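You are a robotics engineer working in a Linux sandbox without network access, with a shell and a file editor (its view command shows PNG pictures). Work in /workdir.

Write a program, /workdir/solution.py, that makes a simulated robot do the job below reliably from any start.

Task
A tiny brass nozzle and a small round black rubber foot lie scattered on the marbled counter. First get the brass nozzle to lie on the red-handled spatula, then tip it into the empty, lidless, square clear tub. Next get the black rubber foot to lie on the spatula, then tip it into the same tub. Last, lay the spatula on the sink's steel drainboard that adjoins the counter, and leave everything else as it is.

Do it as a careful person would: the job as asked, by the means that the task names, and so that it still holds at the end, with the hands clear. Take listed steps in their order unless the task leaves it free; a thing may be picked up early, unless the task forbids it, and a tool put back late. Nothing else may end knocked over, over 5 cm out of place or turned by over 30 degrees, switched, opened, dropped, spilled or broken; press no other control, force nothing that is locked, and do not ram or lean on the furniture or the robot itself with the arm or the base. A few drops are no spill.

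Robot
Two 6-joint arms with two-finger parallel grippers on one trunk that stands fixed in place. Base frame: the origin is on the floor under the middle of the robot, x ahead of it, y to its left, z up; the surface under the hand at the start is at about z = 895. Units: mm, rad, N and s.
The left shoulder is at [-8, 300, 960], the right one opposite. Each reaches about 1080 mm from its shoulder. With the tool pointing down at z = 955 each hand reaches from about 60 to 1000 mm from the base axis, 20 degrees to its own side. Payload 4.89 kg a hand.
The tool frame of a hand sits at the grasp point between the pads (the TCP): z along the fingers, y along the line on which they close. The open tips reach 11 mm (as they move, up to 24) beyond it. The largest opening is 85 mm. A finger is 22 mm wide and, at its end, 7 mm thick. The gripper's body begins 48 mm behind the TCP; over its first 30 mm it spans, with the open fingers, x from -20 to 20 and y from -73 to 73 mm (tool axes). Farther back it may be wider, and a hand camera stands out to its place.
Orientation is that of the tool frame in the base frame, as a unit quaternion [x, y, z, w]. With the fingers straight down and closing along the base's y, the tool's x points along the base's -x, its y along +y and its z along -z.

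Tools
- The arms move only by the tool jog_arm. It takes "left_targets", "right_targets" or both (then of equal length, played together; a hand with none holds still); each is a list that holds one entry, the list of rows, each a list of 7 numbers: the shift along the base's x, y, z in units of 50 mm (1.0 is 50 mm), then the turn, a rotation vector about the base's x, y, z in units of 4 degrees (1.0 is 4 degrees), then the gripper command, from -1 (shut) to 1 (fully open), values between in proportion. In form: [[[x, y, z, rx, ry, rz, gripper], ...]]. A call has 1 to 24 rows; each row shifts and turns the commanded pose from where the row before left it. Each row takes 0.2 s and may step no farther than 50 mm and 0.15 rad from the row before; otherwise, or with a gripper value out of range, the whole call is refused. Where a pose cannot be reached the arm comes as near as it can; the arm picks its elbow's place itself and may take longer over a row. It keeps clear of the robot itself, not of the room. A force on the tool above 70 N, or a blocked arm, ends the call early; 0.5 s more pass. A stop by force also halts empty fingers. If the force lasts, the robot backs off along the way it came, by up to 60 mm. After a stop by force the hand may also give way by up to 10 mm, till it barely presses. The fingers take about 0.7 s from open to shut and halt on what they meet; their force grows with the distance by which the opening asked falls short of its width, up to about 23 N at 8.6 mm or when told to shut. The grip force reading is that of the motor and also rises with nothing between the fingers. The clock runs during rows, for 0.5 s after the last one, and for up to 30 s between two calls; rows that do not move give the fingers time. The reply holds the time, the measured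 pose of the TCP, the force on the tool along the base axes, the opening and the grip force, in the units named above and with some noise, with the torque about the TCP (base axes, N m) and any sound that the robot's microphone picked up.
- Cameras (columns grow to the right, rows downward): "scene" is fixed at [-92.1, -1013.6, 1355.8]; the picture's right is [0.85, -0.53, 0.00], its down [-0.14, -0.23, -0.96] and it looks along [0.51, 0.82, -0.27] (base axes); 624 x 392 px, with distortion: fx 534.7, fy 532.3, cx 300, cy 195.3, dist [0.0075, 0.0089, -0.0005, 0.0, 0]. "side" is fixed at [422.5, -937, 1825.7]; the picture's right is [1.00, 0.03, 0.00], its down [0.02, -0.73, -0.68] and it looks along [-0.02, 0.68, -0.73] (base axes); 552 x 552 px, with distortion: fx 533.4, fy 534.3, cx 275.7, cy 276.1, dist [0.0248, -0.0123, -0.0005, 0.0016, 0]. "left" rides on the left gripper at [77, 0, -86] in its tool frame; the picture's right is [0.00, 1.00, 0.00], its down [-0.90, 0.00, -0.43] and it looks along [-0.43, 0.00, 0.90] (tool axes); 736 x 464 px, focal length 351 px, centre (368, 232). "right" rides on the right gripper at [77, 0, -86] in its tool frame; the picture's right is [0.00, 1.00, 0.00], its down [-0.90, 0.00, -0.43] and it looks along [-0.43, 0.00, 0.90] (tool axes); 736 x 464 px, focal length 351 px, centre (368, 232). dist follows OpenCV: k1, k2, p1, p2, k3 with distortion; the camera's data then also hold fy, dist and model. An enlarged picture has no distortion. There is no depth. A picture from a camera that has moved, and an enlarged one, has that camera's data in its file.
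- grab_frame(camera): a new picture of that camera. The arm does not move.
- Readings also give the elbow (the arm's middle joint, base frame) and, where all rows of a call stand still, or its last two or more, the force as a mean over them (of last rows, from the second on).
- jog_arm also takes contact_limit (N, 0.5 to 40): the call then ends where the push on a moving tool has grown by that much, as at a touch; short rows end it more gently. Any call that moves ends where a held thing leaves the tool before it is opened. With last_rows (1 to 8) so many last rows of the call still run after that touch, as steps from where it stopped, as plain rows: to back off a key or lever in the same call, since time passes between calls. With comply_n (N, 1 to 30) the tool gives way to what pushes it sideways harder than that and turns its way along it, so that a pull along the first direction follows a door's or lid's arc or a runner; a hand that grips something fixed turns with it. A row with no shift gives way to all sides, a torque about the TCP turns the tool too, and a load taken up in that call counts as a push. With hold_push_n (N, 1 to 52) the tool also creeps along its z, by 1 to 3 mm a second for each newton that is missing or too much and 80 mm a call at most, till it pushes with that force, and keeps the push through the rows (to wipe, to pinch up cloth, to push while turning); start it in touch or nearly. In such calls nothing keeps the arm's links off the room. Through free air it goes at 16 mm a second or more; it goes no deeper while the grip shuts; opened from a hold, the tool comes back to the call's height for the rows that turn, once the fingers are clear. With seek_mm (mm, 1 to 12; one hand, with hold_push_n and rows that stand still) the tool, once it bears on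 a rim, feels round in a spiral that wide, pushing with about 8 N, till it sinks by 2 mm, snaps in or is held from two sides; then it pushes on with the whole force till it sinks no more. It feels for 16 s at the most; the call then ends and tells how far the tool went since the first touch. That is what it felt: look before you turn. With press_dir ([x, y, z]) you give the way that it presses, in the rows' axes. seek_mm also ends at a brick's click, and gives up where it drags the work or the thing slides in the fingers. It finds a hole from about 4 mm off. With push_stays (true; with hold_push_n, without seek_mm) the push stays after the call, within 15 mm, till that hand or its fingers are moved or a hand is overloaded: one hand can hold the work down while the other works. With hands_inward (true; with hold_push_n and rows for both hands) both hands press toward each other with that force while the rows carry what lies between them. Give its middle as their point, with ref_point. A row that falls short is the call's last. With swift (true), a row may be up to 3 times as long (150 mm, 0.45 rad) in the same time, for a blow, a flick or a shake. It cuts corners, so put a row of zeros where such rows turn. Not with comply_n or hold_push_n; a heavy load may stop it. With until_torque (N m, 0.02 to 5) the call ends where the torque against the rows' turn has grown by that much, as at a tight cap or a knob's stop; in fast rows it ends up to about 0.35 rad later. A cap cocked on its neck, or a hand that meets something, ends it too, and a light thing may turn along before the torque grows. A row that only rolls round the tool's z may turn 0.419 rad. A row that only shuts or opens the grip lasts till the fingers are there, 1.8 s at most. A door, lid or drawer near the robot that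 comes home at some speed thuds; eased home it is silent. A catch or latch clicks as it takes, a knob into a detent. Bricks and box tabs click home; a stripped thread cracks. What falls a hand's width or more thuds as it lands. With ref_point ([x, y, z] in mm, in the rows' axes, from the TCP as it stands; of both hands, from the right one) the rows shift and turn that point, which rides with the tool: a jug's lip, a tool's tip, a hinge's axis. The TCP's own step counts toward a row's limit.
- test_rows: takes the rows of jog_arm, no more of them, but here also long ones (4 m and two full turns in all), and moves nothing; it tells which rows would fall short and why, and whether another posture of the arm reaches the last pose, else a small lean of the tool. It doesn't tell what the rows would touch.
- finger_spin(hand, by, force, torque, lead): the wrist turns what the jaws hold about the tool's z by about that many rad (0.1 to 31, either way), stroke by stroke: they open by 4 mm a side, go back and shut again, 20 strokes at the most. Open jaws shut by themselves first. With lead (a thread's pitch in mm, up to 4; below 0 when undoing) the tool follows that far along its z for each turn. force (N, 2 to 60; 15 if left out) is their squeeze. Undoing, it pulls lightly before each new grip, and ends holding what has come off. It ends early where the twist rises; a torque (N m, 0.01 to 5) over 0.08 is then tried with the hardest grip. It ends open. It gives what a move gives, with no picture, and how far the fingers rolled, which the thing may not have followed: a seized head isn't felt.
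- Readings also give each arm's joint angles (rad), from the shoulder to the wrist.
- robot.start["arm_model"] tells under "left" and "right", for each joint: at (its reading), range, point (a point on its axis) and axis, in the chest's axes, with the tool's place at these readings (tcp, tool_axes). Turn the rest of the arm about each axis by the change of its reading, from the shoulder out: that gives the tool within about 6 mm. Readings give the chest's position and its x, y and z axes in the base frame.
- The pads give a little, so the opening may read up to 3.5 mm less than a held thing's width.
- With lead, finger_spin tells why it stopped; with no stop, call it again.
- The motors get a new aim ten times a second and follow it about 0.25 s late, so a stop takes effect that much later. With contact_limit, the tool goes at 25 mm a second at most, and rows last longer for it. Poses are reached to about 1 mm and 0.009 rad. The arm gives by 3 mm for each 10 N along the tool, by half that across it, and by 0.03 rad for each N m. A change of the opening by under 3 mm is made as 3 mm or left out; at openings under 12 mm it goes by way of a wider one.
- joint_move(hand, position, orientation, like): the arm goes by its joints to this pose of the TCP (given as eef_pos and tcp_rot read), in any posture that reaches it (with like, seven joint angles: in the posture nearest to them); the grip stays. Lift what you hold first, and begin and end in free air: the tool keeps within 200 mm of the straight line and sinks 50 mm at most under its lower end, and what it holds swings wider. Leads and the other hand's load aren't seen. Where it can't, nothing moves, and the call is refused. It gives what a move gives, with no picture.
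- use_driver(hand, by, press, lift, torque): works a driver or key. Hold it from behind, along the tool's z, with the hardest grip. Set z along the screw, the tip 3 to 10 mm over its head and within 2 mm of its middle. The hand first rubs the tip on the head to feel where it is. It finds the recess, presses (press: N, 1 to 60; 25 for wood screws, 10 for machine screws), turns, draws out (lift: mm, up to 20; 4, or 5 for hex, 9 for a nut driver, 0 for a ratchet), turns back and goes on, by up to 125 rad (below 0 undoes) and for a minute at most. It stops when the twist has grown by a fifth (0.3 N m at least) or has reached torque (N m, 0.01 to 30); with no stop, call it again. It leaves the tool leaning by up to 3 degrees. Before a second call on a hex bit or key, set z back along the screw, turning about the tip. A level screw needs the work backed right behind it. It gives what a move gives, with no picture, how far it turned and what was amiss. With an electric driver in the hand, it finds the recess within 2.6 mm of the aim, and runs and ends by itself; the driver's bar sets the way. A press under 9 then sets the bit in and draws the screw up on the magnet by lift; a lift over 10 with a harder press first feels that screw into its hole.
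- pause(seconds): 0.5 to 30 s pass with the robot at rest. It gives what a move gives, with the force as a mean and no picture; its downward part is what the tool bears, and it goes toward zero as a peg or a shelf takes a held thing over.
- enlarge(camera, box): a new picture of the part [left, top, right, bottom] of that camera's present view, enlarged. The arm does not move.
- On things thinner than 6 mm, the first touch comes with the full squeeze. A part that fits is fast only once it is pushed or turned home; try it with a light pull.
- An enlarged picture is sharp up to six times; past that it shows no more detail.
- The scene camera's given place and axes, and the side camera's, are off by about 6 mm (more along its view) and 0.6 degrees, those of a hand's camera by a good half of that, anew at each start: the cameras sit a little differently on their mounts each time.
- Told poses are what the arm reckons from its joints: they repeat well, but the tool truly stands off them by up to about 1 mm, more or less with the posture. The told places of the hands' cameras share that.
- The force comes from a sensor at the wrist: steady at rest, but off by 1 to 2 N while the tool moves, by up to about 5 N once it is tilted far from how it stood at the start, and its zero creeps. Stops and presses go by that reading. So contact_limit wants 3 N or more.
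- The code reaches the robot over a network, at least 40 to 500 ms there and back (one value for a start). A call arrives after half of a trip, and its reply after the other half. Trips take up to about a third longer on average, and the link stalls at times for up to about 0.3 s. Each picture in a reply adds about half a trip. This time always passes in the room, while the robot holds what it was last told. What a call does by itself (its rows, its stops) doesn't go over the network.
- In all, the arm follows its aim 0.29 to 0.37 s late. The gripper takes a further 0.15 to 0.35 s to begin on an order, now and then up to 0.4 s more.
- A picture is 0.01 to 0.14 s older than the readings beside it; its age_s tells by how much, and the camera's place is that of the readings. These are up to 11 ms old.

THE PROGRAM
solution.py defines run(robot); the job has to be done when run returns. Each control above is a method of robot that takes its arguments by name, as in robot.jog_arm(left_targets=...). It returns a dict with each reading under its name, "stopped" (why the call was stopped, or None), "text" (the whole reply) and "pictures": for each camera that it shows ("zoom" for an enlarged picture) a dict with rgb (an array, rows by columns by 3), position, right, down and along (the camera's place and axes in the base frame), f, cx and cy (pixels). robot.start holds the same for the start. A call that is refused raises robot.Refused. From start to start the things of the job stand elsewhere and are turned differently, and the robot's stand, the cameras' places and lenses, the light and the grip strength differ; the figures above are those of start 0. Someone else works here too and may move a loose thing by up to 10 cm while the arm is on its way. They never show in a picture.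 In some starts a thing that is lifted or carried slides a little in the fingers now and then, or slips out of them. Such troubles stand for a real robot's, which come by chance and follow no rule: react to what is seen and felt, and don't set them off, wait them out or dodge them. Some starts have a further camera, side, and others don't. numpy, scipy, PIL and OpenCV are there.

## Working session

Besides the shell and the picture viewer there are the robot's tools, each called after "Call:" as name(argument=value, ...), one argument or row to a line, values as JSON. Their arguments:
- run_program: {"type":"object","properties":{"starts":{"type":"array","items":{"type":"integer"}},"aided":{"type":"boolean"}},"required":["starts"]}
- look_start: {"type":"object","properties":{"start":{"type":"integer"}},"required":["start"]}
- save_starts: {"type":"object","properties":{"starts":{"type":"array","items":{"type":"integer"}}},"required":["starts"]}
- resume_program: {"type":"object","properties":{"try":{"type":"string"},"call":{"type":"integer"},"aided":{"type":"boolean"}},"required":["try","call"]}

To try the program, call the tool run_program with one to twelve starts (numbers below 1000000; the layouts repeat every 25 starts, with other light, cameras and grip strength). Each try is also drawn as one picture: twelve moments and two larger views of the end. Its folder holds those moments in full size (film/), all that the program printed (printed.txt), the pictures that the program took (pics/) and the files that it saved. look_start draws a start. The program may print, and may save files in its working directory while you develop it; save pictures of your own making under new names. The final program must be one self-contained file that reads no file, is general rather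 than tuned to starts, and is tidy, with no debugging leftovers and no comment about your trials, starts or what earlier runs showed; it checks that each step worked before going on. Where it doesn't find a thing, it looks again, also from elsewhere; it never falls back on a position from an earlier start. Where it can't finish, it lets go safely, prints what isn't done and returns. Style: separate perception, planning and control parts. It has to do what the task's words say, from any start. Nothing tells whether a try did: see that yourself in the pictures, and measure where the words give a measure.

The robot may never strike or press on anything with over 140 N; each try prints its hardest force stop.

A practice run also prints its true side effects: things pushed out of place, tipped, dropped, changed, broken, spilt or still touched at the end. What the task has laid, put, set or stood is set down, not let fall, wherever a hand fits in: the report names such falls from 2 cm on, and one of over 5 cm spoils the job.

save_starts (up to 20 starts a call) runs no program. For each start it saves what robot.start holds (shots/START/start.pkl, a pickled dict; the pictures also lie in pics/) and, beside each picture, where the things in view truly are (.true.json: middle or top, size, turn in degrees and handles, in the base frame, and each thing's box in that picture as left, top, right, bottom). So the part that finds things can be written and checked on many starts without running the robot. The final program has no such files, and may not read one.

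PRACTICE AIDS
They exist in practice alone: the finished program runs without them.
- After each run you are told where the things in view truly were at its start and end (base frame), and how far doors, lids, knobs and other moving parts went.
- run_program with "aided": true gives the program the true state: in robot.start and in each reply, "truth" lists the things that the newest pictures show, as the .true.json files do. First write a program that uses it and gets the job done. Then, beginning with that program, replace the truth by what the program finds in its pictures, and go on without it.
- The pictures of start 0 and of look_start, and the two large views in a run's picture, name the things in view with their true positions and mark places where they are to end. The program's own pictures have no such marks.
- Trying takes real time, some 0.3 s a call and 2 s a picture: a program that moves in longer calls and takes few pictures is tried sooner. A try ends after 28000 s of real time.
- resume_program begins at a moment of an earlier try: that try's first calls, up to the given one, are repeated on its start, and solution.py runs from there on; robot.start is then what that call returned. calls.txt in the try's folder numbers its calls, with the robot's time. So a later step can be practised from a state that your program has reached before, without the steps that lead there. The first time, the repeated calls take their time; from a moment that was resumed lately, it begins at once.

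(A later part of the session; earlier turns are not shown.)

```bash
cd /workdir && ls && wc -l src/* && cat src/p0_head.py src/p1_view.py
```

```text
build.sh
dbg.py
dev.py
drop.sh
ed.py
exp_common.py
geo.py
lg.sh
lib.py
mont.py
pics
runs
sc.py
seq.sh
shots
slips.py
solution.py
src
start0
summ.py
t_att.py
t_att2.py
t_att3.py
t_att4.py
t_att5.py
t_blade.py
t_blade2.py
t_body.py
t_cal.py
t_carry.py
t_counter.py
t_elbow.py
t_find.py
t_foot.py
t_foot2.py
t_foot3.py
t_foot4.py
t_foot5.py
t_foot6.py
t_foot7.py
t_kind.py
t_noz_data.py
t_part_data.py
t_plan.py
t_red.py
t_red2.py
t_right.py
t_rim.py
t_rim2.py
t_s10.py
t_s12.py
t_slope.py
t_slope2.py
t_space.py
t_steel.py
t_top.py
t_tri.py
t_vant.py
t_watch.py
t_world.py
tmp
topple.sh
   46 src/dev_drop.py
   21 src/dev_reach.py
   57 src/dev_tail.py
   46 src/dev_topple.py
  158 src/p0_head.py
  209 src/p1_view.py
  336 src/p2_find.py
  189 src/p3_counter.py
  536 src/p4_plan.py
  145 src/p5_control.py
  259 src/p6_job.py
 2002 total
"""Tip the brass nozzle and the rubber foot into the clear tub with the spatula.

The right hand does the work: it sets each part on the spatula's blade, takes
the handle, tips the part into the tub and at last lays the spatula on the
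drainboard.  The left hand only lends its camera.  Units are mm, rad and N,
in the robot's base frame.

After some shared geometry come perception, planning, control and the job.
"""
import itertools
from dataclasses import dataclass, replace

import cv2
import numpy as np
from scipy import ndimage, optimize, stats
from scipy.spatial.transform import Rotation

UP = np.array([0.0, 0.0, 1.0])
NOMINAL_COUNTER_Z = 895.0
DRAINBOARD_DEPTH = 23.0

# The spatula, measured along its axis from the middle of the red handle.
HANDLE_LENGTH, HANDLE_WIDTH, HANDLE_HEIGHT = 174.0, 17.0, 9.0
BLADE_ROOT, BLADE_TIP, BLADE_WIDTH, BLADE_HEIGHT = 79.0, 163.0, 52.0, 8.0
LOAD_POINT = np.array([124.0, 0.0, BLADE_HEIGHT])

# The tub: half sizes of its rim's outer lip, of its opening and of its floor.
TUB_HEIGHT, TUB_CORNER = 125.0, 21.0
TUB_LIP = np.array([80.5, 70.5])
TUB_OPENING = np.array([73.5, 63.5])
TUB_FLOOR = np.array([63.0, 53.0])

FULLY_OPEN = 85.0


class Setback(Exception):
    """A step did not work out; the job looks again and goes on from what it sees."""


def unit(angle):
    """The level unit vector with this heading."""
    return np.stack([np.cos(angle), np.sin(angle), np.zeros_like(angle, float)], axis=-1)


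def wrap(angle):
    return (angle + np.pi) % (2 * np.pi) - np.pi


def at_height(point, z):
    return np.array([point[0], point[1], z], float)


def level_distance(a, b):
    return np.linalg.norm((np.asarray(a) - b)[..., :2], axis=-1)


def turned(vectors):
    """The rotation matrices of these rotation vectors."""
    vectors = np.array(vectors, float)
    return Rotation.from_rotvec(vectors.reshape(-1, 3)).as_matrix().reshape(vectors.shape + (3,))


def combinations(*choices):
    """All combinations of the choices, as one array for each of them."""
    return np.array(list(itertools.product(*choices)), float).T


class Pose:
    """A frame, or a stack of frames: the origin and, as columns, the axes."""

    def __init__(self, place, axes):
        shape = np.broadcast_shapes(np.shape(place)[:-1], np.shape(axes)[:-2])
        self.place = np.array(np.broadcast_to(place, shape + (3,)), float)
        self.axes = np.array(np.broadcast_to(axes, shape + (3, 3)), float)

    @classmethod
    def level(cls, place, heading):
        """The pose of a thing that lies flat, with its origin on its underside."""
        return cls(place, turned(np.multiply.outer(heading, UP)))

    @property
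    def heading(self):
        return np.arctan2(self.axes[..., 1, 0], self.axes[..., 0, 0])

    def __getitem__(self, index):
        return Pose(self.place[index], self.axes[index])

    def __matmul__(self, other):
        return Pose(self.place + (self.axes @ other.place[..., None])[..., 0],
                    self.axes @ other.axes)

    def inverse(self):
        axes = np.swapaxes(self.axes, -1, -2)
        return Pose(-(axes @ self.place[..., None])[..., 0], axes)

    def shifted(self, shift):
        return Pose(self.place + shift, self.axes)

    def raised(self, height):
        return self.shifted(np.multiply.outer(height, UP))

    def backed(self, distance):
        """A hand's pose drawn back along its fingers."""
        return self.shifted(-distance * self.axes[..., 2])

    def to_base(self, points):
        place = self.place[..., None, :] if self.place.ndim > 1 else self.place
        return place + np.asarray(points, float) @ np.swapaxes(self.axes, -1, -2)

    def to_own(self, points):
        return (np.asarray(points, float) - self.place) @ self.axes


def spatula_balls():
    """Balls (x, y, z, radius) along the handle and round the blade."""
    handle = [(x, 0, HANDLE_HEIGHT / 2, 9) for x in np.linspace(-80, BLADE_ROOT, 12)]
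    edge = BLADE_WIDTH / 2 - 4
    sides = [(x, y, BLADE_HEIGHT / 2, 5) for x in np.linspace(BLADE_ROOT + 4, BLADE_TIP - 4, 8)
             for y in (-edge, edge)]
    tip = [(BLADE_TIP - 4, y, BLADE_HEIGHT / 2, 5) for y in (-edge / 2, 0, edge / 2)]
    return np.array(handle + sides + tip, float)


@dataclass(frozen=True, eq=False)
class Thing:
    """One of the things that are handled.

    `balls` cover it, in its own frame.  The fingers come down with `opening`.
    `pinches` are tried in turn: the fingertips' height over its underside,
    and the least and the greatest width that tell of a sound grip there.
    The two parts are a stem with a wider head: `cylinders` has the radius and
    both ends of each, from the stem's end on.
    """
    name: str
    balls: np.ndarray
    opening: float
    pinches: tuple
    cylinders: tuple = ()

    @property
    def topple(self):
        """How far a part that stands on its stem turns until it lies on its side."""
        (thin, _, neck), (wide, _, _) = self.cylinders
        return np.arctan2(neck, wide - thin)

    @property
    def toppled(self):
        """Its pose then, seen from the ground under the end of its stem, which points along x."""
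        return Pose(self.cylinders[0][0] * np.sin(self.topple) * UP, turned([0.0, -self.topple, 0.0]))


NOZZLE = Thing("brass nozzle", np.array([[0.0, 0, 11, 12]]), 38.0, ((9.5, 7, 14), (1.0, 7, 26)),
               ((5.2, 0.0, 16.0), (9.0, 16.0, 22.0)))
FOOT = Thing("rubber foot", np.array([[0.0, 0, 7, 14]]), 46.0, ((7.0, 11, 31), (1.0, 7, 31)),
             ((7.6, 0.0, 11.2), (14.0, 11.2, 14.0)))
SPATULA = Thing("spatula", spatula_balls(), 34.0, ((0.7, 7, 22),))


# =============================================================================
# Perception
# =============================================================================

CAMERA_PLACE = np.array([77.0, 0.0, -86.0])
CAMERA_AXES = np.array([[0.0, 1.0, 0.0], [-0.9028, 0.0, -0.43], [-0.43, 0.0, 0.9028]])
CAMERA_F, CAMERA_CENTRE = 351.3, np.array([368.0, 232.0])
# Where the open gripper shows in its own camera's picture (left half, pixels).
GRIPPER_OUTLINE = np.array([
    [-40, 430], [20, 385], [120, 362], [150, 335], [195, 290], [222, 272], [262, 274],
    [270, 345], [240, 420], [245, 445], [368, 445], [368, 500], [-40, 500]], float)


@dataclass
class Grid:
    """A level raster: rows run along the base's x, columns along its y."""
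    corner: np.ndarray
    shape: tuple
    cell: float

    @classmethod
    def spanning(cls, low, high, cell):
        low, high = np.array(low[:2], float), np.array(high[:2], float)
        return cls(low, tuple(np.ceil((high - low) / cell).astype(int) + 1), cell)

    @classmethod
    def around(cls, point, radius, cell):
        return cls.spanning(np.array(point[:2]) - radius, np.array(point[:2]) + radius, cell)

    def place(self, index):
        return self.corner + np.asarray(index, float) * self.cell

    def index(self, points):
        return (np.asarray(points, float)[..., :2] - self.corner) / self.cell

    def cells(self, z):
        places = self.place(np.moveaxis(np.indices(self.shape), 0, -1))
        return np.dstack([places, np.full(self.shape, z)])

    def sample(self, raster, points):
        index = np.moveaxis(self.index(points), -1, 0)
        values = ndimage.map_coordinates(raster, index.reshape(2, -1), order=1, mode="nearest")
        return values.reshape(index.shape[1:])


SURVEY_GRID = Grid.spanning([150, -850], [950, 350], 2.0)


class View:
    """A picture from the camera of a fully open hand, and its geometry.

    `mount` is the error of the camera's mounting in the tool's axes: a shift
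    and a rotation vector.
    """

    def __init__(self, picture, side, tool_axes, mount):
        self.picture, self.side, self.tool_axes = picture, side, tool_axes
        self.rgb = np.asarray(picture["rgb"], np.float32)
        self.grey = self.rgb.mean(axis=2)
        self.f, self.centre = picture["f"], np.array([picture["cx"], picture["cy"]]) - 0.5
        self.told_axes = np.array([picture[k] for k in ("right", "down", "along")], float)
        self.clear = self._beside_gripper()
        self.set_mount(mount)

    def set_mount(self, mount):
        self.origin = np.asarray(self.picture["position"], float) + self.tool_axes @ mount[:3]
        self.axes = self.told_axes @ turned(self.tool_axes @ mount[3:]).T

    def _beside_gripper(self):
        clear = np.ones(self.grey.shape, np.uint8)
        for mirror in (1, -1):
            slopes = (GRIPPER_OUTLINE - CAMERA_CENTRE) * [mirror, 1] / CAMERA_F
            rays = np.c_[slopes, np.ones(len(slopes))] @ CAMERA_AXES @ self.tool_axes.T
            seen = rays @ self.told_axes.T
            pixels = self.centre + self.f * seen[:, :2] / np.maximum(seen[:, 2:], 0.05)
            cv2.fillPoly(clear, [pixels.round().astype(np.int32)], 0)
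        return clear

    def hide(self, centres, radii):
        """Mark what these balls cover in the picture as hidden."""
        for centre, radius in zip(centres, radii):
            size = self.pixel_size(centre)
            if size * self.f > radius:
                middle = np.clip(self.project(centre), -20000, 20000)
                cv2.circle(self.clear, tuple(map(int, middle)), int(radius / size), 0, -1)

    def project(self, points):
        seen = (np.asarray(points, float) - self.origin) @ self.axes.T
        return self.centre + self.f * seen[..., :2] / np.maximum(seen[..., 2:], 1.0)

    def rays(self, pixels):
        slopes = (np.asarray(pixels, float) - self.centre) / self.f
        return slopes @ self.axes[:2] + self.axes[2]

    def on_plane(self, pixels, z):
        rays = self.rays(pixels)
        return self.origin + rays * (z - self.origin[2]) / np.minimum(rays[..., 2:], -1e-3)

    def shows(self, points):
        """Whether these points lie in the picture and are not hidden."""
        return self.sample(self.clear, points)

    def sample(self, mask, points):
        """Whether these points show where the mask, which is as large as the picture, is set."""
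        pixels = self.project(points).reshape(-1, 2)
        inside = ndimage.map_coordinates(mask.astype(np.uint8), pixels.T[::-1], order=0, cval=0)
        return inside.reshape(np.shape(points)[:-1]) > 0

    def pixel_size(self, point):
        return float((np.asarray(point) - self.origin) @ self.axes[2]) / self.f

    def footprint(self, z):
        """A grid over the part of the plane z that the picture shows well."""
        return Grid.around(self.on_plane(self.centre, z), 400.0, 1.25)

    def rectify(self, image, grid, z):
        """The image as it lies on the level plane z, and where it is valid."""
        steps = np.array([[0, grid.cell, 0], [grid.cell, 0, 0],
                          at_height(grid.corner, z) - self.origin]).T
        lens = np.array([[self.f, 0, self.centre[0]], [0, self.f, self.centre[1]], [0, 0, 1]])
        homography, size = lens @ self.axes @ steps, grid.shape[::-1]
        flat = cv2.warpPerspective(image, homography, size, borderMode=cv2.BORDER_REPLICATE,
                                   flags=cv2.INTER_LINEAR | cv2.WARP_INVERSE_MAP)
        valid = cv2.warpPerspective(self.clear, homography, size,
                                    flags=cv2.INTER_NEAREST | cv2.WARP_INVERSE_MAP)
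        rows, columns = np.ogrid[:grid.shape[0], :grid.shape[1]]
        ahead = homography[2, 0] * columns + homography[2, 1] * rows + homography[2, 2] > 1.0
        return flat, (valid > 0) & ahead


def blur(image, sigma):
    return cv2.GaussianBlur(np.asarray(image, np.float32), (0, 0), sigma)


def disc(radius):
    return cv2.getStructuringElement(cv2.MORPH_ELLIPSE, (2 * int(round(radius)) + 1,) * 2)


def morph(mask, operation, radius):
    return cv2.morphologyEx(mask.astype(np.uint8), operation, disc(radius)) > 0


def texture(view, grid, z):
    """The fine pattern on the plane z, freed of shading and exposure."""
    flat, valid = view.rectify(np.log(view.grey + 8.0), grid, z)
    fine = blur(flat, 1.5 / grid.cell)
    return fine - blur(flat, 7.0 / grid.cell), morph(valid, cv2.MORPH_ERODE, 6.0 / grid.cell)


def peak_offset(before, peak, after):
    return 0.5 * (before - after) / min(before - 2 * peak + after, -1e-9)


def match_patches(first, second, grid, half=16, search=12):
    """Pairs of places at which two textures show the same patch of marble."""
    (image_a, valid_a), (image_b, valid_b) = first, second
    reach, pairs = half + search, []
    usable = ndimage.minimum_filter(valid_a & valid_b, 2 * half + 9, mode="constant")
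    for row in range(reach, grid.shape[0] - reach, half + 4):
        for column in range(reach, grid.shape[1] - reach, half + 4):
            if not usable[row, column]:
                continue
            patch = image_a[row - half:row + half + 1, column - half:column + half + 1]
            field = image_b[row - reach:row + reach + 1, column - reach:column + reach + 1]
            score = cv2.matchTemplate(field, patch, cv2.TM_CCOEFF_NORMED)
            i, j = np.unravel_index(score.argmax(), score.shape)
            if score[i, j] < 0.8 or not (0 < i < 2 * search and 0 < j < 2 * search):
                continue
            across, along = score[i - 1:i + 2, j], score[i, j - 1:j + 2]
            if score[i, j] - max(across[[0, 2]].mean(), along[[0, 2]].mean()) < 0.02:
                continue
            shift = np.array([i + peak_offset(*across), j + peak_offset(*along)]) - search
            pairs.append([grid.place([row, column]), grid.place([row, column] + shift)])
    return np.array(pairs).reshape(-1, 2, 2)


def calibrate(views, grid):
    """Each camera's mounting error and the counter's height, from the marble.

    They are chosen so that the pattern lies at the same place in all views.
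    """
    nominal = np.r_[np.zeros(12), NOMINAL_COUNTER_Z]
    spread = np.r_[([4.0] * 3 + [0.008] * 3) * 2, 0.1]

    def apply(trial):
        mounts = {"right": trial[:6], "left": trial[6:12]}
        for view in views:
            view.set_mount(mounts[view.side])
        return mounts, float(trial[12])

    def misfit(trial):
        _, z = apply(trial)
        gaps = [(a.on_plane(in_a, z) - b.on_plane(in_b, z))[:, :2].ravel()
                for a, in_a, b, in_b in matches]
        return np.concatenate(gaps + [(trial - nominal) / spread])

    state = nominal
    for _ in range(2):
        _, level = apply(state)
        textures = [texture(view, grid, level) for view in views]
        matches = []
        for (a, on_a), (b, on_b) in itertools.combinations(zip(views, textures), 2):
            pairs = match_patches(on_a, on_b, grid)
            points = np.concatenate([pairs, np.full((len(pairs), 2, 1), level)], axis=2)
            matches.append((a, a.project(points[:, 0]), b, b.project(points[:, 1])))
        state = optimize.least_squares(misfit, state, loss="soft_l1", x_scale=spread).x
    return apply(state)
```

```bash
cd /workdir && cat src/p2_find.py
```

```text
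def rounded_outline(half, z, count=96):
    """Points round a level rounded rectangle with the tub's corners."""
    angles = np.linspace(0, 2 * np.pi, count, endpoint=False)
    rays = np.stack([np.cos(angles), np.sin(angles)], axis=1)
    reach = np.full(count, half.max() * 1.5)
    for _ in range(12):
        reach -= rounded_distance(rays * reach[:, None], half)
    return np.c_[rays * reach[:, None], np.full(count, z)]


def rounded_distance(points, half):
    """Level distance from such a rectangle's outline, negative inside it."""
    beyond = np.abs(points[..., :2]) - (half - TUB_CORNER)
    return (np.linalg.norm(np.maximum(beyond, 0), axis=-1)
            + np.minimum(beyond.max(axis=-1), 0) - TUB_CORNER)


LIP_OUTLINE = rounded_outline(TUB_LIP, TUB_HEIGHT - 1.0)
FLOOR_OUTLINE = rounded_outline(TUB_FLOOR, 2.0)


def plastic_edges(view, near):
    """Thin lines that are bluer than what is round them, as clear plastic's edges are."""
    width = max(3.0 / view.pixel_size(near), 2.0)
    blue = blur(np.log(view.rgb[..., 2] + 10) - np.log(view.rgb[..., 0] + 10), 0.35 * width)
    blue = np.clip(128 + 500 * (blue - np.median(blue)), 0, 255)
    round_about = cv2.medianBlur(blue.round().astype(np.uint8), 2 * int(2.5 * width) + 1)
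    return np.clip((blue - round_about) / 15.0, -1, 1).astype(np.float32)


def outline_score(view, edges, outline):
    """Mean edge strength along the outline; what is hidden counts as little."""
    shown = view.shows(outline)
    values = ndimage.map_coordinates(edges, view.project(outline).T[::-1], order=1)
    return float(values[shown].sum() / max(shown.sum(), 0.5 * len(outline)))


def tub_guesses(views, grid, z, count=3):
    """The placements whose lip best matches the edges at the height of the tub's rim."""
    total, seen = np.zeros(grid.shape, np.float32), np.zeros(grid.shape, np.float32)
    for view in views:
        edges = plastic_edges(view, view.on_plane(view.centre, z + TUB_HEIGHT))
        flat, valid = view.rectify(edges, grid, z + TUB_HEIGHT - 1.0)
        total += flat * valid
        seen += valid
    evidence = blur(total / np.maximum(seen, 1), 1.5 / grid.cell)
    half = int(110 / grid.cell)
    best, headings = np.full(grid.shape, -1.0, np.float32), np.zeros(grid.shape)
    for heading in np.radians(np.arange(0, 180, 3)):
        kernel = np.zeros((2 * half + 1,) * 2, np.float32)
        lip = Pose.level(np.zeros(3), heading).to_base(LIP_OUTLINE)[:, :2] / grid.cell
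        cv2.polylines(kernel, [(lip[:, ::-1] + half).round().astype(np.int32)], True, 1.0)
        score = cv2.filter2D(evidence, -1, kernel / kernel.sum(), borderType=cv2.BORDER_CONSTANT)
        headings[score > best] = heading
        best = np.maximum(best, score)
    guesses = []
    for _ in range(count):
        row, column = np.unravel_index(best.argmax(), best.shape)
        guesses.append(Pose.level(at_height(grid.place([row, column]), z), headings[row, column]))
        cv2.circle(best, (int(column), int(row)), int(30 / grid.cell), -1.0, -1)
    return guesses


def fit_tub(view, near, radius):
    """The tub within `radius` of `near` that best fits the view, and how well it does."""
    edges = plastic_edges(view, near + TUB_HEIGHT * UP)

    def score(trial):
        tub = Pose.level(at_height(trial, near[2]), trial[2] / 80.0)
        return (0.75 * outline_score(view, edges, tub.to_base(LIP_OUTLINE))
                + 0.25 * outline_score(view, edges, tub.to_base(FLOOR_OUTLINE)))

    fits = []
    for guess in tub_guesses([view], Grid.around(near, radius + 110, 2.0), near[2], 2):
        start = np.r_[guess.place[:2], 80.0 * guess.heading]
        simplex = start + np.vstack([np.zeros(3), 2.0 * np.eye(3)])
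        fits.append(optimize.minimize(lambda trial: -score(trial), start, method="Nelder-Mead",
                                      options={"initial_simplex": simplex, "xatol": 0.1}))
    best = min(fits, key=lambda fit: fit.fun)
    return Pose.level(at_height(best.x, near[2]), best.x[2] / 80.0), -best.fun


def find_tub(views, grid, z):
    """The tub, fitted in the view that looks down on it most steeply; None if there is none."""
    fits = [(None, 0.45)]
    for guess in tub_guesses(views, grid, z):
        showing = [view for view in views if view.shows(guess.to_base(LIP_OUTLINE)).mean() > 0.8]
        if showing:
            steepest = min(showing, key=lambda view: level_distance(view.origin, guess.place))
            fits.append(fit_tub(steepest, guess.place, 15.0))
    return max(fits, key=lambda fit: fit[1])[0]


def colours(view):
    """Logarithms of red, green and blue, with the light's colour cast taken out."""
    logs = np.log(view.rgb + 6.0)
    cast = np.median((logs - logs[..., 1:2])[view.clear > 0][::7], axis=0)
    return logs - cast


def red_mask(view):
    """What is as red as the handle, with the paler patches where a lamp shines back from it."""
    logs = colours(view)
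    red, yellow = logs[..., 0] - logs[..., 1], logs[..., 1] - logs[..., 2]
    reddish = (red > 0.3) & (yellow < np.maximum(0.25, red / 2))
    return ndimage.binary_propagation(reddish & (red > 0.55), mask=reddish)


def blobs(mask):
    """The row and column indices of each connected part of the mask."""
    labels, _ = ndimage.label(mask)
    return [np.argwhere(labels[box] == k + 1) + [box[0].start, box[1].start]
            for k, box in enumerate(ndimage.find_objects(labels))]


def largest_blob(mask, what):
    if not mask.any():
        raise Setback(f"the {what} is not in sight")
    largest = np.zeros(mask.shape, bool)
    largest[tuple(max(blobs(mask), key=len).T)] = True
    return largest


def principal_axes(points):
    """Heading of the points' longest spread, and how many times longer than wide it is."""
    variances, vectors = np.linalg.eigh(np.cov(points.T) + 1e-6 * np.eye(2))
    return np.arctan2(vectors[1, 1], vectors[0, 1]), np.sqrt(variances[1] / variances[0])


# The likeness that is taken for a blade which is out of sight.
UNSEEN_BLADE = -0.2


def blade_likeness(view, spatula):
    """How plain and white the blade of this spatula would be, but for a part on it."""
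    along, across = np.meshgrid(np.arange(92, 152, 2.0), np.arange(-20, 21, 2.0))
    face = spatula.to_base(np.stack([along, across, np.full_like(along, BLADE_HEIGHT)], axis=-1))
    shown = view.shows(face)
    if shown.mean() < 0.6:
        return UNSEEN_BLADE
    pixels = np.moveaxis(view.project(face), -1, 0)[::-1]
    shade = np.log(ndimage.map_coordinates(view.grey, pixels, order=1) + 6.0)
    bare = shown & ~morph(shade < np.percentile(shade[shown], 70) - 0.45, cv2.MORPH_DILATE, 4)
    judged = bare if bare.sum() >= 100 else shown
    detail = np.abs(blur(shade, 1.0) - ndimage.median_filter(shade, 11))[judged]
    white = np.log(np.percentile(view.grey[view.clear > 0][::7], 70) + 6.0)
    dimness = max(white - np.median(shade[judged]) - 0.25, 0.0)
    return float(-np.log(np.percentile(detail, 60) / 0.008 + 0.1) - 4.0 * dimness)


def find_spatula(view, grid, z, expected=None):
    """The spatula lying flat on the plane z, and the length of handle that shows."""
    red, valid = view.rectify(red_mask(view).astype(np.float32), grid, z + HANDLE_HEIGHT / 2)
    for cells in sorted(blobs((red > 0.5) & valid), key=len, reverse=True)[:3]:
        if len(cells) * grid.cell ** 2 < 40 * HANDLE_WIDTH:
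            break
        points = grid.place(cells)
        (_, _), sides, angle = cv2.minAreaRect(points.astype(np.float32))
        heading = np.radians(angle) + (np.pi / 2 if sides[1] > sides[0] else 0.0)
        if min(sides) > 2 * HANDLE_WIDTH or max(sides) > HANDLE_LENGTH + 25:
            continue
        if max(sides) > 0.8 * HANDLE_LENGTH:
            heading = principal_axes(points)[0]
        middle = at_height(points.mean(axis=0), z)
        along = (points - middle[:2]) @ unit(heading)[:2]
        ends = np.array([along.min(), along.max()])
        whole = view.shows(middle + 4 * UP + (ends + [-8, 8])[:, None] * unit(heading))
        if not whole.any() or (whole.all() and np.ptp(ends) < HANDLE_LENGTH - 15):
            continue
        centres = ends + np.array([1, -1]) * HANDLE_LENGTH / 2
        centre = middle + centres[whole].mean() * unit(heading)
        options = [Pose.level(centre, heading + turn) for turn in (0.0, np.pi)]
        likeness = [blade_likeness(view, option) + 1.3 * is_near(option, expected, 15.0, 0.15)
                    for option in options]
        if abs(likeness[0] - likeness[1]) > 0.4:
            return options[int(np.argmax(likeness))], float(np.ptp(ends))
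    return None, 0.0


def handle_rays(view):
    """For each long red blob that shows whole, the rays to its two ends."""
    red = morph(red_mask(view), cv2.MORPH_CLOSE, 3) & (view.clear > 0)
    for cells in (cells for cells in blobs(red) if len(cells) > 300):
        heading, slenderness = principal_axes(cells)
        middle, way = cells.mean(axis=0), unit(heading)[:2]
        ends = np.percentile((cells - middle) @ way, [1, 99])
        beyond = view.rays((middle + np.outer(ends + [-10, 10], way))[:, ::-1])
        if slenderness > 3.0 and view.shows(view.origin + 100.0 * beyond).all():
            rays = view.rays((middle + np.outer(ends, way))[:, ::-1])
            yield rays / np.linalg.norm(rays, axis=-1, keepdims=True)


def crossing(here, first, there, second):
    """Where two rays come nearest to each other, and how far apart they pass."""
    ranges = np.linalg.lstsq(np.c_[first, -second], there - here, rcond=None)[0]
    points = np.array([here + ranges[0] * first, there + ranges[1] * second])
    return points.mean(axis=0), np.linalg.norm(points[0] - points[1])


def spatula_between(butt, neck):
    """The spatula's pose with its handle running from the one point to the other."""
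    way = (neck - butt) / np.linalg.norm(neck - butt)
    return (Pose.level((butt + neck) / 2, np.arctan2(way[1], way[0]))
            @ Pose(np.zeros(3), turned([0.0, -np.arcsin(way[2]), 0.0]))
            @ Pose(-HANDLE_HEIGHT / 2 * UP, np.eye(3)))


def triangulate_spatula(views):
    """The spatula at any height and slope, from the two views that fix it best; or None."""
    strips = [(view.origin, rays) for view in views for rays in handle_rays(view)]
    fits = [(None, 25.0)]
    for (here, first), (there, second) in itertools.combinations(strips, 2):
        for matched in (second, second[::-1]):
            ends, misses = zip(*(crossing(here, a, there, b) for a, b in zip(first, matched)))
            excess = np.linalg.norm(ends[0] - ends[1]) - HANDLE_LENGTH
            parallax = np.linalg.norm(np.cross(first, matched), axis=-1).min()
            fits.append((ends, (2.0 + max(misses) + abs(excess)) / max(parallax, 0.01)))
    ends = min(fits, key=lambda fit: fit[1])[0]
    if ends is None:
        return None
    return max(spatula_between(*ends), spatula_between(*ends[::-1]),
               key=lambda spatula: sum(blade_likeness(view, spatula) for view in views))


def shows_handle(view, spatula):
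    """Whether the view shows red all along this spatula's handle."""
    handle = spatula.to_base(np.linspace([-70, 0, HANDLE_HEIGHT], [70, 0, HANDLE_HEIGHT], 30))
    shown = handle[view.shows(handle)]
    return len(shown) > 5 and view.sample(red_mask(view), shown).mean() > 0.7


def is_near(pose, other, distance, angle):
    return bool(other is not None and level_distance(pose.place, other.place) < distance
                and abs(wrap(pose.heading - other.heading)) < angle)


def handle_slope(view, hand):
    """The angle of the held handle about the line on which the fingers close, or None.

    It points to the row of the picture at which its width would vanish.
    """
    red = morph(red_mask(view), cv2.MORPH_OPEN, 2)
    widths = np.bincount(max(blobs(red), key=len, default=np.zeros((0, 2), int))[:, 0])
    rows = np.flatnonzero(widths)[20:-20]
    if len(rows) < 120:
        return None
    line = stats.siegelslopes(widths[rows], (rows - view.centre[1]) / view.f)
    way = (line[0] * view.axes[2] - line[1] * view.axes[1]) @ hand.axes
    return np.arctan2(-way[2], way[0])


def small_blobs(mask, grid, areas):
    """The mask's compact blobs with an area in this range, each as a mask of its own."""
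    for cells in blobs(mask):
        if areas[0] < len(cells) * grid.cell ** 2 < areas[1] and principal_axes(cells)[1] < 2.4:
            blob = np.zeros(mask.shape, bool)
            blob[tuple(cells.T)] = True
            yield blob


def middle_of(blob, grid, z):
    return at_height(grid.place(np.argwhere(blob).mean(axis=0)), z)


def find_nozzle(view, grid, z):
    """Small brass-coloured blobs on the plane z, and how yellow they are."""
    logs, valid = view.rectify(colours(view), grid, z + 8.0)
    yellow, red = logs[..., 1] - logs[..., 2], logs[..., 0] - logs[..., 1]
    mask = morph((yellow > 0.25) & (red > 0.04) & (red < 0.5) & valid, cv2.MORPH_CLOSE, 2 / grid.cell)
    return [(middle_of(blob, grid, z), np.median(yellow[blob]))
            for blob in small_blobs(mask, grid, (110, 700))]


def find_foot(view, grid, z):
    """Small black blobs on the plane z, and how well they stand out.

    The marble's blots are paler and have blurred edges.
    """
    shade, valid = view.rectify(np.log(view.rgb.max(axis=2) + 6.0), grid, z + 5.0)
    white = blur(cv2.dilate(blur(shade, 3 / grid.cell), disc(24 / grid.cell)), 8 / grid.cell)
    mask = morph((white - shade > 0.8) & valid, cv2.MORPH_OPEN, 3 / grid.cell)
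    found = []
    for blob in small_blobs(mask, grid, (160, 1100)):
        inner, outer = (morph(blob, cv2.MORPH_DILATE, reach / grid.cell) for reach in (2, 6))
        black = np.median(shade[morph(blob, cv2.MORPH_ERODE, 1)])
        contrast = np.median(white[blob]) + np.percentile(shade[outer & ~inner], 25) - 2 * black
        if valid[inner].all() and contrast > 2.05:
            found.append((middle_of(blob, grid, z), contrast))
    return found


PART_FINDERS = {NOZZLE: find_nozzle, FOOT: find_foot}


def shown_outline(part, view, grid, z):
    """The cells of a small grid round the part in which the view shows it."""
    logs, _ = view.rectify(colours(view), grid, z)
    if part is NOZZLE:
        yellow = logs[..., 1] - logs[..., 2]
        mask = yellow > 0.4 * np.percentile(yellow, 96)
    else:
        shade = logs.max(axis=2)
        mask = shade < np.percentile(shade, [5, 70]).mean()
    mask = ndimage.binary_fill_holes(morph(mask, cv2.MORPH_OPEN, 1.5 / grid.cell))
    return largest_blob(mask, part.name)


def model_outline(part, pose, view, grid, z):
    """The cells in which the view would show the part, if it were at this pose."""
    ring = 0.96 * unit(np.linspace(0, 2 * np.pi, 16, endpoint=False))
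    mask = np.zeros(grid.shape, np.uint8)
    for radius, *ends in part.cylinders:
        rims = pose.to_base(np.concatenate([radius * ring + end * UP for end in ends]))
        cells = grid.index(view.on_plane(view.project(rims), z))[:, ::-1]
        cv2.fillConvexPoly(mask, cv2.convexHull(cells.round().astype(np.int32)), 1)
    return mask > 0


def find_toppled(part, view, place):
    """The pose of the part at this place if its outline shows it on its side; else None."""
    grid, z, length = Grid.around(place, 26.0, 0.25), place[2] + 8.0, part.cylinders[-1][-1]
    shown = shown_outline(part, view, grid, z)
    middle = middle_of(shown, grid, z)

    def fit(pose):
        pose = pose.shifted(at_height(middle - pose.to_base(length / 2 * UP), 0.0))
        pose = pose.shifted(middle - middle_of(model_outline(part, pose, view, grid, z), grid, z))
        outline = model_outline(part, pose, view, grid, z)
        return (outline & shown).sum() / (outline | shown).sum(), pose

    on_stem, on_head = Pose(place, np.eye(3)), Pose(place + length * UP, turned([0.0, np.pi, 0.0]))
    standing = max(fit(on_stem)[0], fit(on_head)[0])
    overlap, pose = max((fit(Pose.level(place, heading) @ part.toppled)
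                         for heading in np.radians(np.arange(0, 360, 6))), key=lambda fit: fit[0])
    return pose if overlap > max(standing + 0.06, 0.78) else None
```

```bash
cd /workdir && cat src/p3_counter.py src/p5_control.py
```

```text
# The marble goes on up the backsplash, so the counter looks this much deeper than it is.
BACKSPLASH_BLEED = 9.0
MANY_VIEWS = 10


def pattern_agreement(views, grid, z):
    """For each cell, how well the steepest view of it agrees with another on the plane z.

    It is high on bare marble alone: the pattern must vary both ways, which
    leaves out straight edges.
    """
    cells = grid.cells(z)
    slopes, valids, slants = [], [], []
    for view in views:
        pattern, valid = texture(view, grid, z)
        slopes.append(np.array(np.gradient(pattern)) * valid)
        valids.append(valid)
        slants.append(np.where(valid, level_distance(cells, view.origin), np.inf))
    steepest, window = np.argmin(slants, axis=0), 9.0 / grid.cell
    best = np.zeros(grid.shape, np.float32)
    for i, j in itertools.combinations(range(len(views)), 2):
        both = valids[i] & valids[j]
        wanted = both & ((steepest == i) | (steepest == j))
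        if wanted.any():
            (ax, ay), (bx, by) = slopes[i] * both, slopes[j] * both
            ways = [(ax, bx), (ay, by), (ax + ay, bx + by), (ax - ay, bx - by)]
            agreement = np.min([2 * blur(a * b, window) / (blur(a * a + b * b, window) + 2e-5)
                                for a, b in ways], axis=0)
            best = np.maximum(best, agreement * wanted)
    return best


def signed_distance(mask, cell):
    """Distance to the mask's edge, positive inside it."""
    return (ndimage.distance_transform_edt(mask) - ndimage.distance_transform_edt(~mask)) * cell


class Counter:
    """The marbled counter: its outline, and where unknown things stand on it."""

    def __init__(self, views, grid, z, tub):
        self.grid, self.z = grid, z
        marble = morph(pattern_agreement(views, grid, z) > 0.5, cv2.MORPH_OPEN, 8 / grid.cell)
        marble = morph(marble, cv2.MORPH_CLOSE, 12 / grid.cell)
        bare = largest_blob(morph(marble, cv2.MORPH_OPEN, 30 / grid.cell), "counter")

        cells = grid.cells(z)
        x, y = cells[..., 0], cells[..., 1]
        self.front = float(x[bare].min())
        backs = np.where(bare, x, -np.inf).max(axis=0)[bare.any(axis=0)]
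        lefts = np.where(bare, y, -np.inf).max(axis=1)[bare.any(axis=1)]
        self.back = np.percentile(backs, 75) - BACKSPLASH_BLEED
        self.left = np.percentile(lefts, 75)

        unexplained = ~bare & (rounded_distance(tub.to_own(cells), TUB_LIP) > 35)
        clutter = morph(unexplained & (self.inside(cells) > 0), cv2.MORPH_OPEN, 45 / grid.cell)
        clutter[:, 0] = True
        self._to_clutter = -signed_distance(clutter, grid.cell)

    def inside(self, points):
        """How far the points lie within the counter's edges."""
        x, y = points[..., 0], points[..., 1]
        return np.minimum(np.minimum(x - self.front, self.back - x), self.left - y)

    def to_clutter(self, points):
        """Level distance to what is no part of the job, or was not seen."""
        return self.grid.sample(self._to_clutter, points)


class Drainboard:
    """The plain, patternless stretch of steel to the left of the counter."""

    def __init__(self, views, counter):
        self.z = counter.z - DRAINBOARD_DEPTH
        self.grid = grid = Grid.spanning([counter.front, counter.left],
                                         [counter.back, counter.left + 560], 2.0)
        roughness = np.full(grid.shape, np.inf, np.float32)
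        for view in views:
            pattern, valid = texture(view, grid, self.z)
            rough = np.sqrt(blur(pattern ** 2 * valid, 5.0 / grid.cell))
            roughness = np.minimum(roughness, np.where(valid, rough, np.inf))
        plain = morph(roughness < 0.02, cv2.MORPH_CLOSE, 6 / grid.cell)
        plain = np.pad(morph(plain, cv2.MORPH_OPEN, 50 / grid.cell)[1:-1, 1:-1], 1)
        self._inside = signed_distance(largest_blob(plain, "drainboard"), grid.cell)

    def inside(self, points):
        """How far the points lie within its edges."""
        return self.grid.sample(self._inside, points)


class World:
    """What is known of the scene; `poses` has None for a thing that is lost or held."""

    def __init__(self, views):
        self.mounts, z = calibrate(views, SURVEY_GRID)
        overhead = [view for view in views if view.side == "right"]
        self.tub = find_tub(overhead, SURVEY_GRID, z)
        if self.tub is None:
            raise Setback("the tub is not in sight")
        self.counter = Counter(overhead, SURVEY_GRID, z, self.tub)
        self.drainboard = Drainboard(views, self.counter)
        self.poses = dict.fromkeys((SPATULA, NOZZLE, FOOT))
        for thing in self.poses:
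            self.poses[thing] = self.search(thing, overhead)

    def in_tub(self, point):
        return rounded_distance(self.tub.to_own(point), TUB_FLOOR) < 0

    def on_blade(self, point, margin=0.0):
        if self.poses[SPATULA] is None:
            return False
        along, across, _ = self.poses[SPATULA].to_own(point)
        return (BLADE_ROOT + margin < along < BLADE_TIP - margin
                and abs(across) < BLADE_WIDTH / 2 - margin)

    def ground(self, point):
        """The height of the counter or the drainboard under this point."""
        return self.drainboard.z if self.drainboard.inside(point) > -20 else self.counter.z

    def flat_under(self, pose):
        """The pose of a thing that has come to lie flat below this pose."""
        return Pose.level(at_height(pose.place, self.ground(pose.place)), pose.heading)

    def is_propped(self, spatula):
        """Whether the spatula at this pose leans or lies on something, such as the tub."""
        ends = spatula.to_base([[-HANDLE_LENGTH / 2, 0, 0], [HANDLE_LENGTH / 2, 0, 0]])
        return max(end[2] - self.ground(end) for end in ends) > 12.0

    def sightings(self, thing, view, grid):
        """Poses at which the view may show the thing, each with a weight."""
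        levels = {self.ground(corner) for corner in grid.cells(0.0)[::40, ::40].reshape(-1, 3)}
        if thing is SPATULA:
            found = [find_spatula(view, grid, z, self.poses[SPATULA]) for z in levels]
            return [(pose, length) for pose, length in found
                    if pose is not None and self.ground(pose.place) == pose.place[2]]
        found = [(place, strength) for z in levels
                 for place, strength in PART_FINDERS[thing](view, grid, z)
                 if self.ground(place) == z
                 and max(self.counter.inside(place), self.drainboard.inside(place)) > 5]
        return [(Pose.level(self._settled(place, view), 0.0), weight) for place, weight in found]

    def _settled(self, place, view):
        """A part's place, allowing for the blade's height if it lies on that."""
        higher = view.on_plane(view.project(place), place[2] + BLADE_HEIGHT)
        return higher if self.on_blade(higher) else place

    def sight(self, thing, view):
        """The thing's pose, if the view shows it not far from where it was; else None."""
        known = self.poses[thing]
        if thing is SPATULA and self.is_propped(known):
            return known if shows_handle(view, known) else None
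        found = self.sightings(thing, view, Grid.around(known.place, 230.0, 1.25))
        return max(found, key=lambda sighting: sighting[1])[0] if found else None

    def search(self, thing, views):
        """The thing's pose on which these views agree best, or None.

        The spatula is taken to lie flat only where many views don't fix its height.
        """
        if thing is SPATULA:
            spatula = triangulate_spatula(views)
            if spatula is not None:
                return spatula if self.is_propped(spatula) else self.flat_under(spatula)
            if len(views) < MANY_VIEWS:
                return None
        found = [(pose, weight, level_distance(view.origin, pose.place)) for view in views
                 for pose, weight in self.sightings(thing, view, view.footprint(self.counter.z))]

        def votes(pose):
            return sum(weight for other, weight, _ in found if is_near(other, pose, 20.0, 0.3))

        merits = [(pose, votes(pose) + weight - 0.001 * slant) for pose, weight, slant in found]
        return max(merits, key=lambda merit: merit[1])[0] if merits else None

    def watch_tub(self, view):
        """Follow the tub if it has been moved; tells whether the view shows where it is."""
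        if view.shows(self.tub.to_base(LIP_OUTLINE)).mean() < 0.5:
            return False
        tub, score = fit_tub(view, self.tub.place, 120.0)
        if score < 0.3:
            return False
        # Being nearly square, the tub fits almost as well a quarter turn further on.
        tub = Pose.level(tub.place, self.tub.heading + wrap(4 * (tub.heading - self.tub.heading)) / 4)
        blur_of_view = 4.0 + 0.015 * level_distance(view.origin, tub.place)
        if not is_near(tub, self.tub, blur_of_view, blur_of_view / 60):
            self.tub = tub
        return True


# =============================================================================
# Control
# =============================================================================

ROWS_PER_CALL, ROW_SHIFT, ROW_TURN = 24, 50.0, np.radians(4.0)
FREE_PACE, CARRY_PACE, TIP_PACE = (45.0, 0.14), (24.0, 0.1), (12.0, 0.05)
TOUCH_FORCE, TIP_FORCE = 3.0, 10.0
EMPTY_WIDTH = 4.0


class Link:
    """The robot, and the newest readings of both arms."""

    def __init__(self, robot):
        self.robot = robot
        self.limbs = {side: Limb(side) for side in ("right", "left")}
        self._note(robot.start)

    def call(self, tool, **arguments):
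        try:
            reply = getattr(self.robot, tool)(**arguments)
        except self.robot.Refused as refusal:
            raise Setback(f"{tool} was refused: {refusal}") from refusal
        if "right_eef_pos" in reply:
            self._note(reply)
        return reply

    def _note(self, reply):
        for side, limb in self.limbs.items():
            axes = Rotation.from_quat(reply[f"{side}_tcp_rot"]).as_matrix()
            limb.pose = Pose(reply[f"{side}_eef_pos"], axes)
            limb.opening = reply[f"{side}_gripper_width"]


class Hand:
    """Moves one arm, works its fingers and takes its pictures."""

    def __init__(self, link, side):
        self.link, self.limb = link, link.limbs[side]
        self.asked_opening = FULLY_OPEN

    def look(self, mount, box=None):
        side = self.limb.side
        if box is None:
            picture = self.link.call("grab_frame", camera=side)["pictures"][side]
        else:
            picture = self.link.call("enlarge", camera=side, box=box)["pictures"]["zoom"]
        return View(picture, side, self.limb.pose.axes, mount)

    def _play(self, poses, **limits):
        """Pass through the poses, one a row; tells why that was stopped, if it was."""
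        limb = self.limb
        places = np.vstack([limb.pose.place, poses.place])
        axes = np.concatenate([limb.pose.axes[None], poses.axes])
        turns = Rotation.from_matrix(axes[1:] @ np.swapaxes(axes[:-1], 1, 2)).as_rotvec()
        grip = np.full(len(turns), 2 * self.asked_opening / FULLY_OPEN - 1)
        rows = np.c_[np.diff(places, axis=0) / ROW_SHIFT, turns / ROW_TURN, grip].tolist()
        for first in range(0, len(rows), ROWS_PER_CALL):
            targets = {f"{limb.side}_targets": [rows[first:first + ROWS_PER_CALL]]}
            stopped = self.link.call("jog_arm", **targets, **limits)["stopped"]
            if "left the tool" in (stopped or "") or (limb.held and limb.opening < EMPTY_WIDTH):
                raise Setback("something slipped out of the fingers")
            if stopped:
                return stopped
        return None

    def follow(self, corners):
        """Go straight from each of these states to the next."""
        poses = hand_pose(spaced(corners, *(CARRY_PACE if self.limb.held else FREE_PACE)))
        stopped = self._play(poses[1:] if len(poses.place) > 1 else poses)
        if stopped:
            self.limb.shun(self.limb.pose)
            raise Setback(stopped)
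        if np.linalg.norm(self.limb.pose.place - poses.place[-1]) > 8.0:
            self.limb.shun(poses[-1])
            raise Setback(f"the {self.limb.side} hand fell short of its goal")

    def go(self, pose):
        self.follow([self.limb.state(self.limb.pose), self.limb.state(pose)])

    def sweep(self, states):
        """Pass gently through these close states without halting, and stop at any knock."""
        dense = spaced([self.limb.state(self.limb.pose), *states], *TIP_PACE)
        moving = np.abs(np.diff(dense, axis=0)).max(axis=1) > 0
        stopped = self._play(hand_pose(dense[1:][moving]), contact_limit=TIP_FORCE)
        if stopped:
            raise Setback(stopped)

    def open_to(self, opening):
        self.asked_opening = opening
        self._play(self.limb.pose[None])

    def touch(self, pose, way, early, late):
        """Go along `way` until something is felt, at most `late` beyond the pose.

        The last `early` mm before the pose are crept.  Tells how far short of
        the pose the touch came, or None if there was none.
        """
        ahead = (pose.place - self.limb.pose.place) @ way
        distances = np.r_[np.arange(ahead, early, -3.0), np.arange(min(early, ahead), -late, -1.0)]
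        if not self._play(pose.shifted(-distances[:, None] * way), contact_limit=TOUCH_FORCE):
            return None
        return (pose.place - self.limb.pose.place) @ way

    def pinch(self, thing, pose, grasp):
        """Feel for the ground beside the thing, which lies at `pose`, and take it."""
        self.asked_opening = thing.opening
        short = self.touch(grasp, grasp.axes[:, 2], early=5.0, late=5.0)
        if short is None:
            short = -4.0
        elif short > 5.5:
            raise Setback(f"the fingers met something above the {thing.name}")
        grasp, pose = grasp.backed(short), pose.raised(short)
        growth = fingertip_reach(0) - fingertip_reach(thing.opening)
        self.go(grasp.backed(6.0))
        upright = pose.axes[2, 2] > 0.9
        for height, narrowest, widest in thing.pinches if upright else thing.pinches[-1:]:
            self.go(grasp.backed(height + growth))
            self.open_to(0.0)
            if narrowest < self.limb.opening < widest:
                self.limb.held, self.limb.hold = thing, pose.inverse() @ self.limb.pose
                return
            self.open_to(thing.opening)
        raise Setback(f"the fingers missed the {thing.name}")

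    def set_down(self, pose, early=7.0, late=14.0):
        """Lower the held thing till it bears, and let go; tells where it was left."""
        if self.touch(pose, -UP, early, late) is None:
            raise Setback(f"nothing was felt under the {self.limb.held.name}")
        left_at = self.limb.pose @ self.limb.hold.inverse()
        self.release()
        return left_at

    def release(self):
        """Open the fingers, draw them back, and open them fully."""
        opening = self.limb.held.opening if self.limb.held else max(self.limb.opening, 40.0)
        self.limb.held = self.limb.hold = None
        self.open_to(min(opening, FULLY_OPEN))
        try:
            self.go(self.limb.pose.backed(LOW_HOVER))
        except Setback:
            self.go(self.limb.pose.raised(LOW_HOVER))
        self.open_to(FULLY_OPEN)
```

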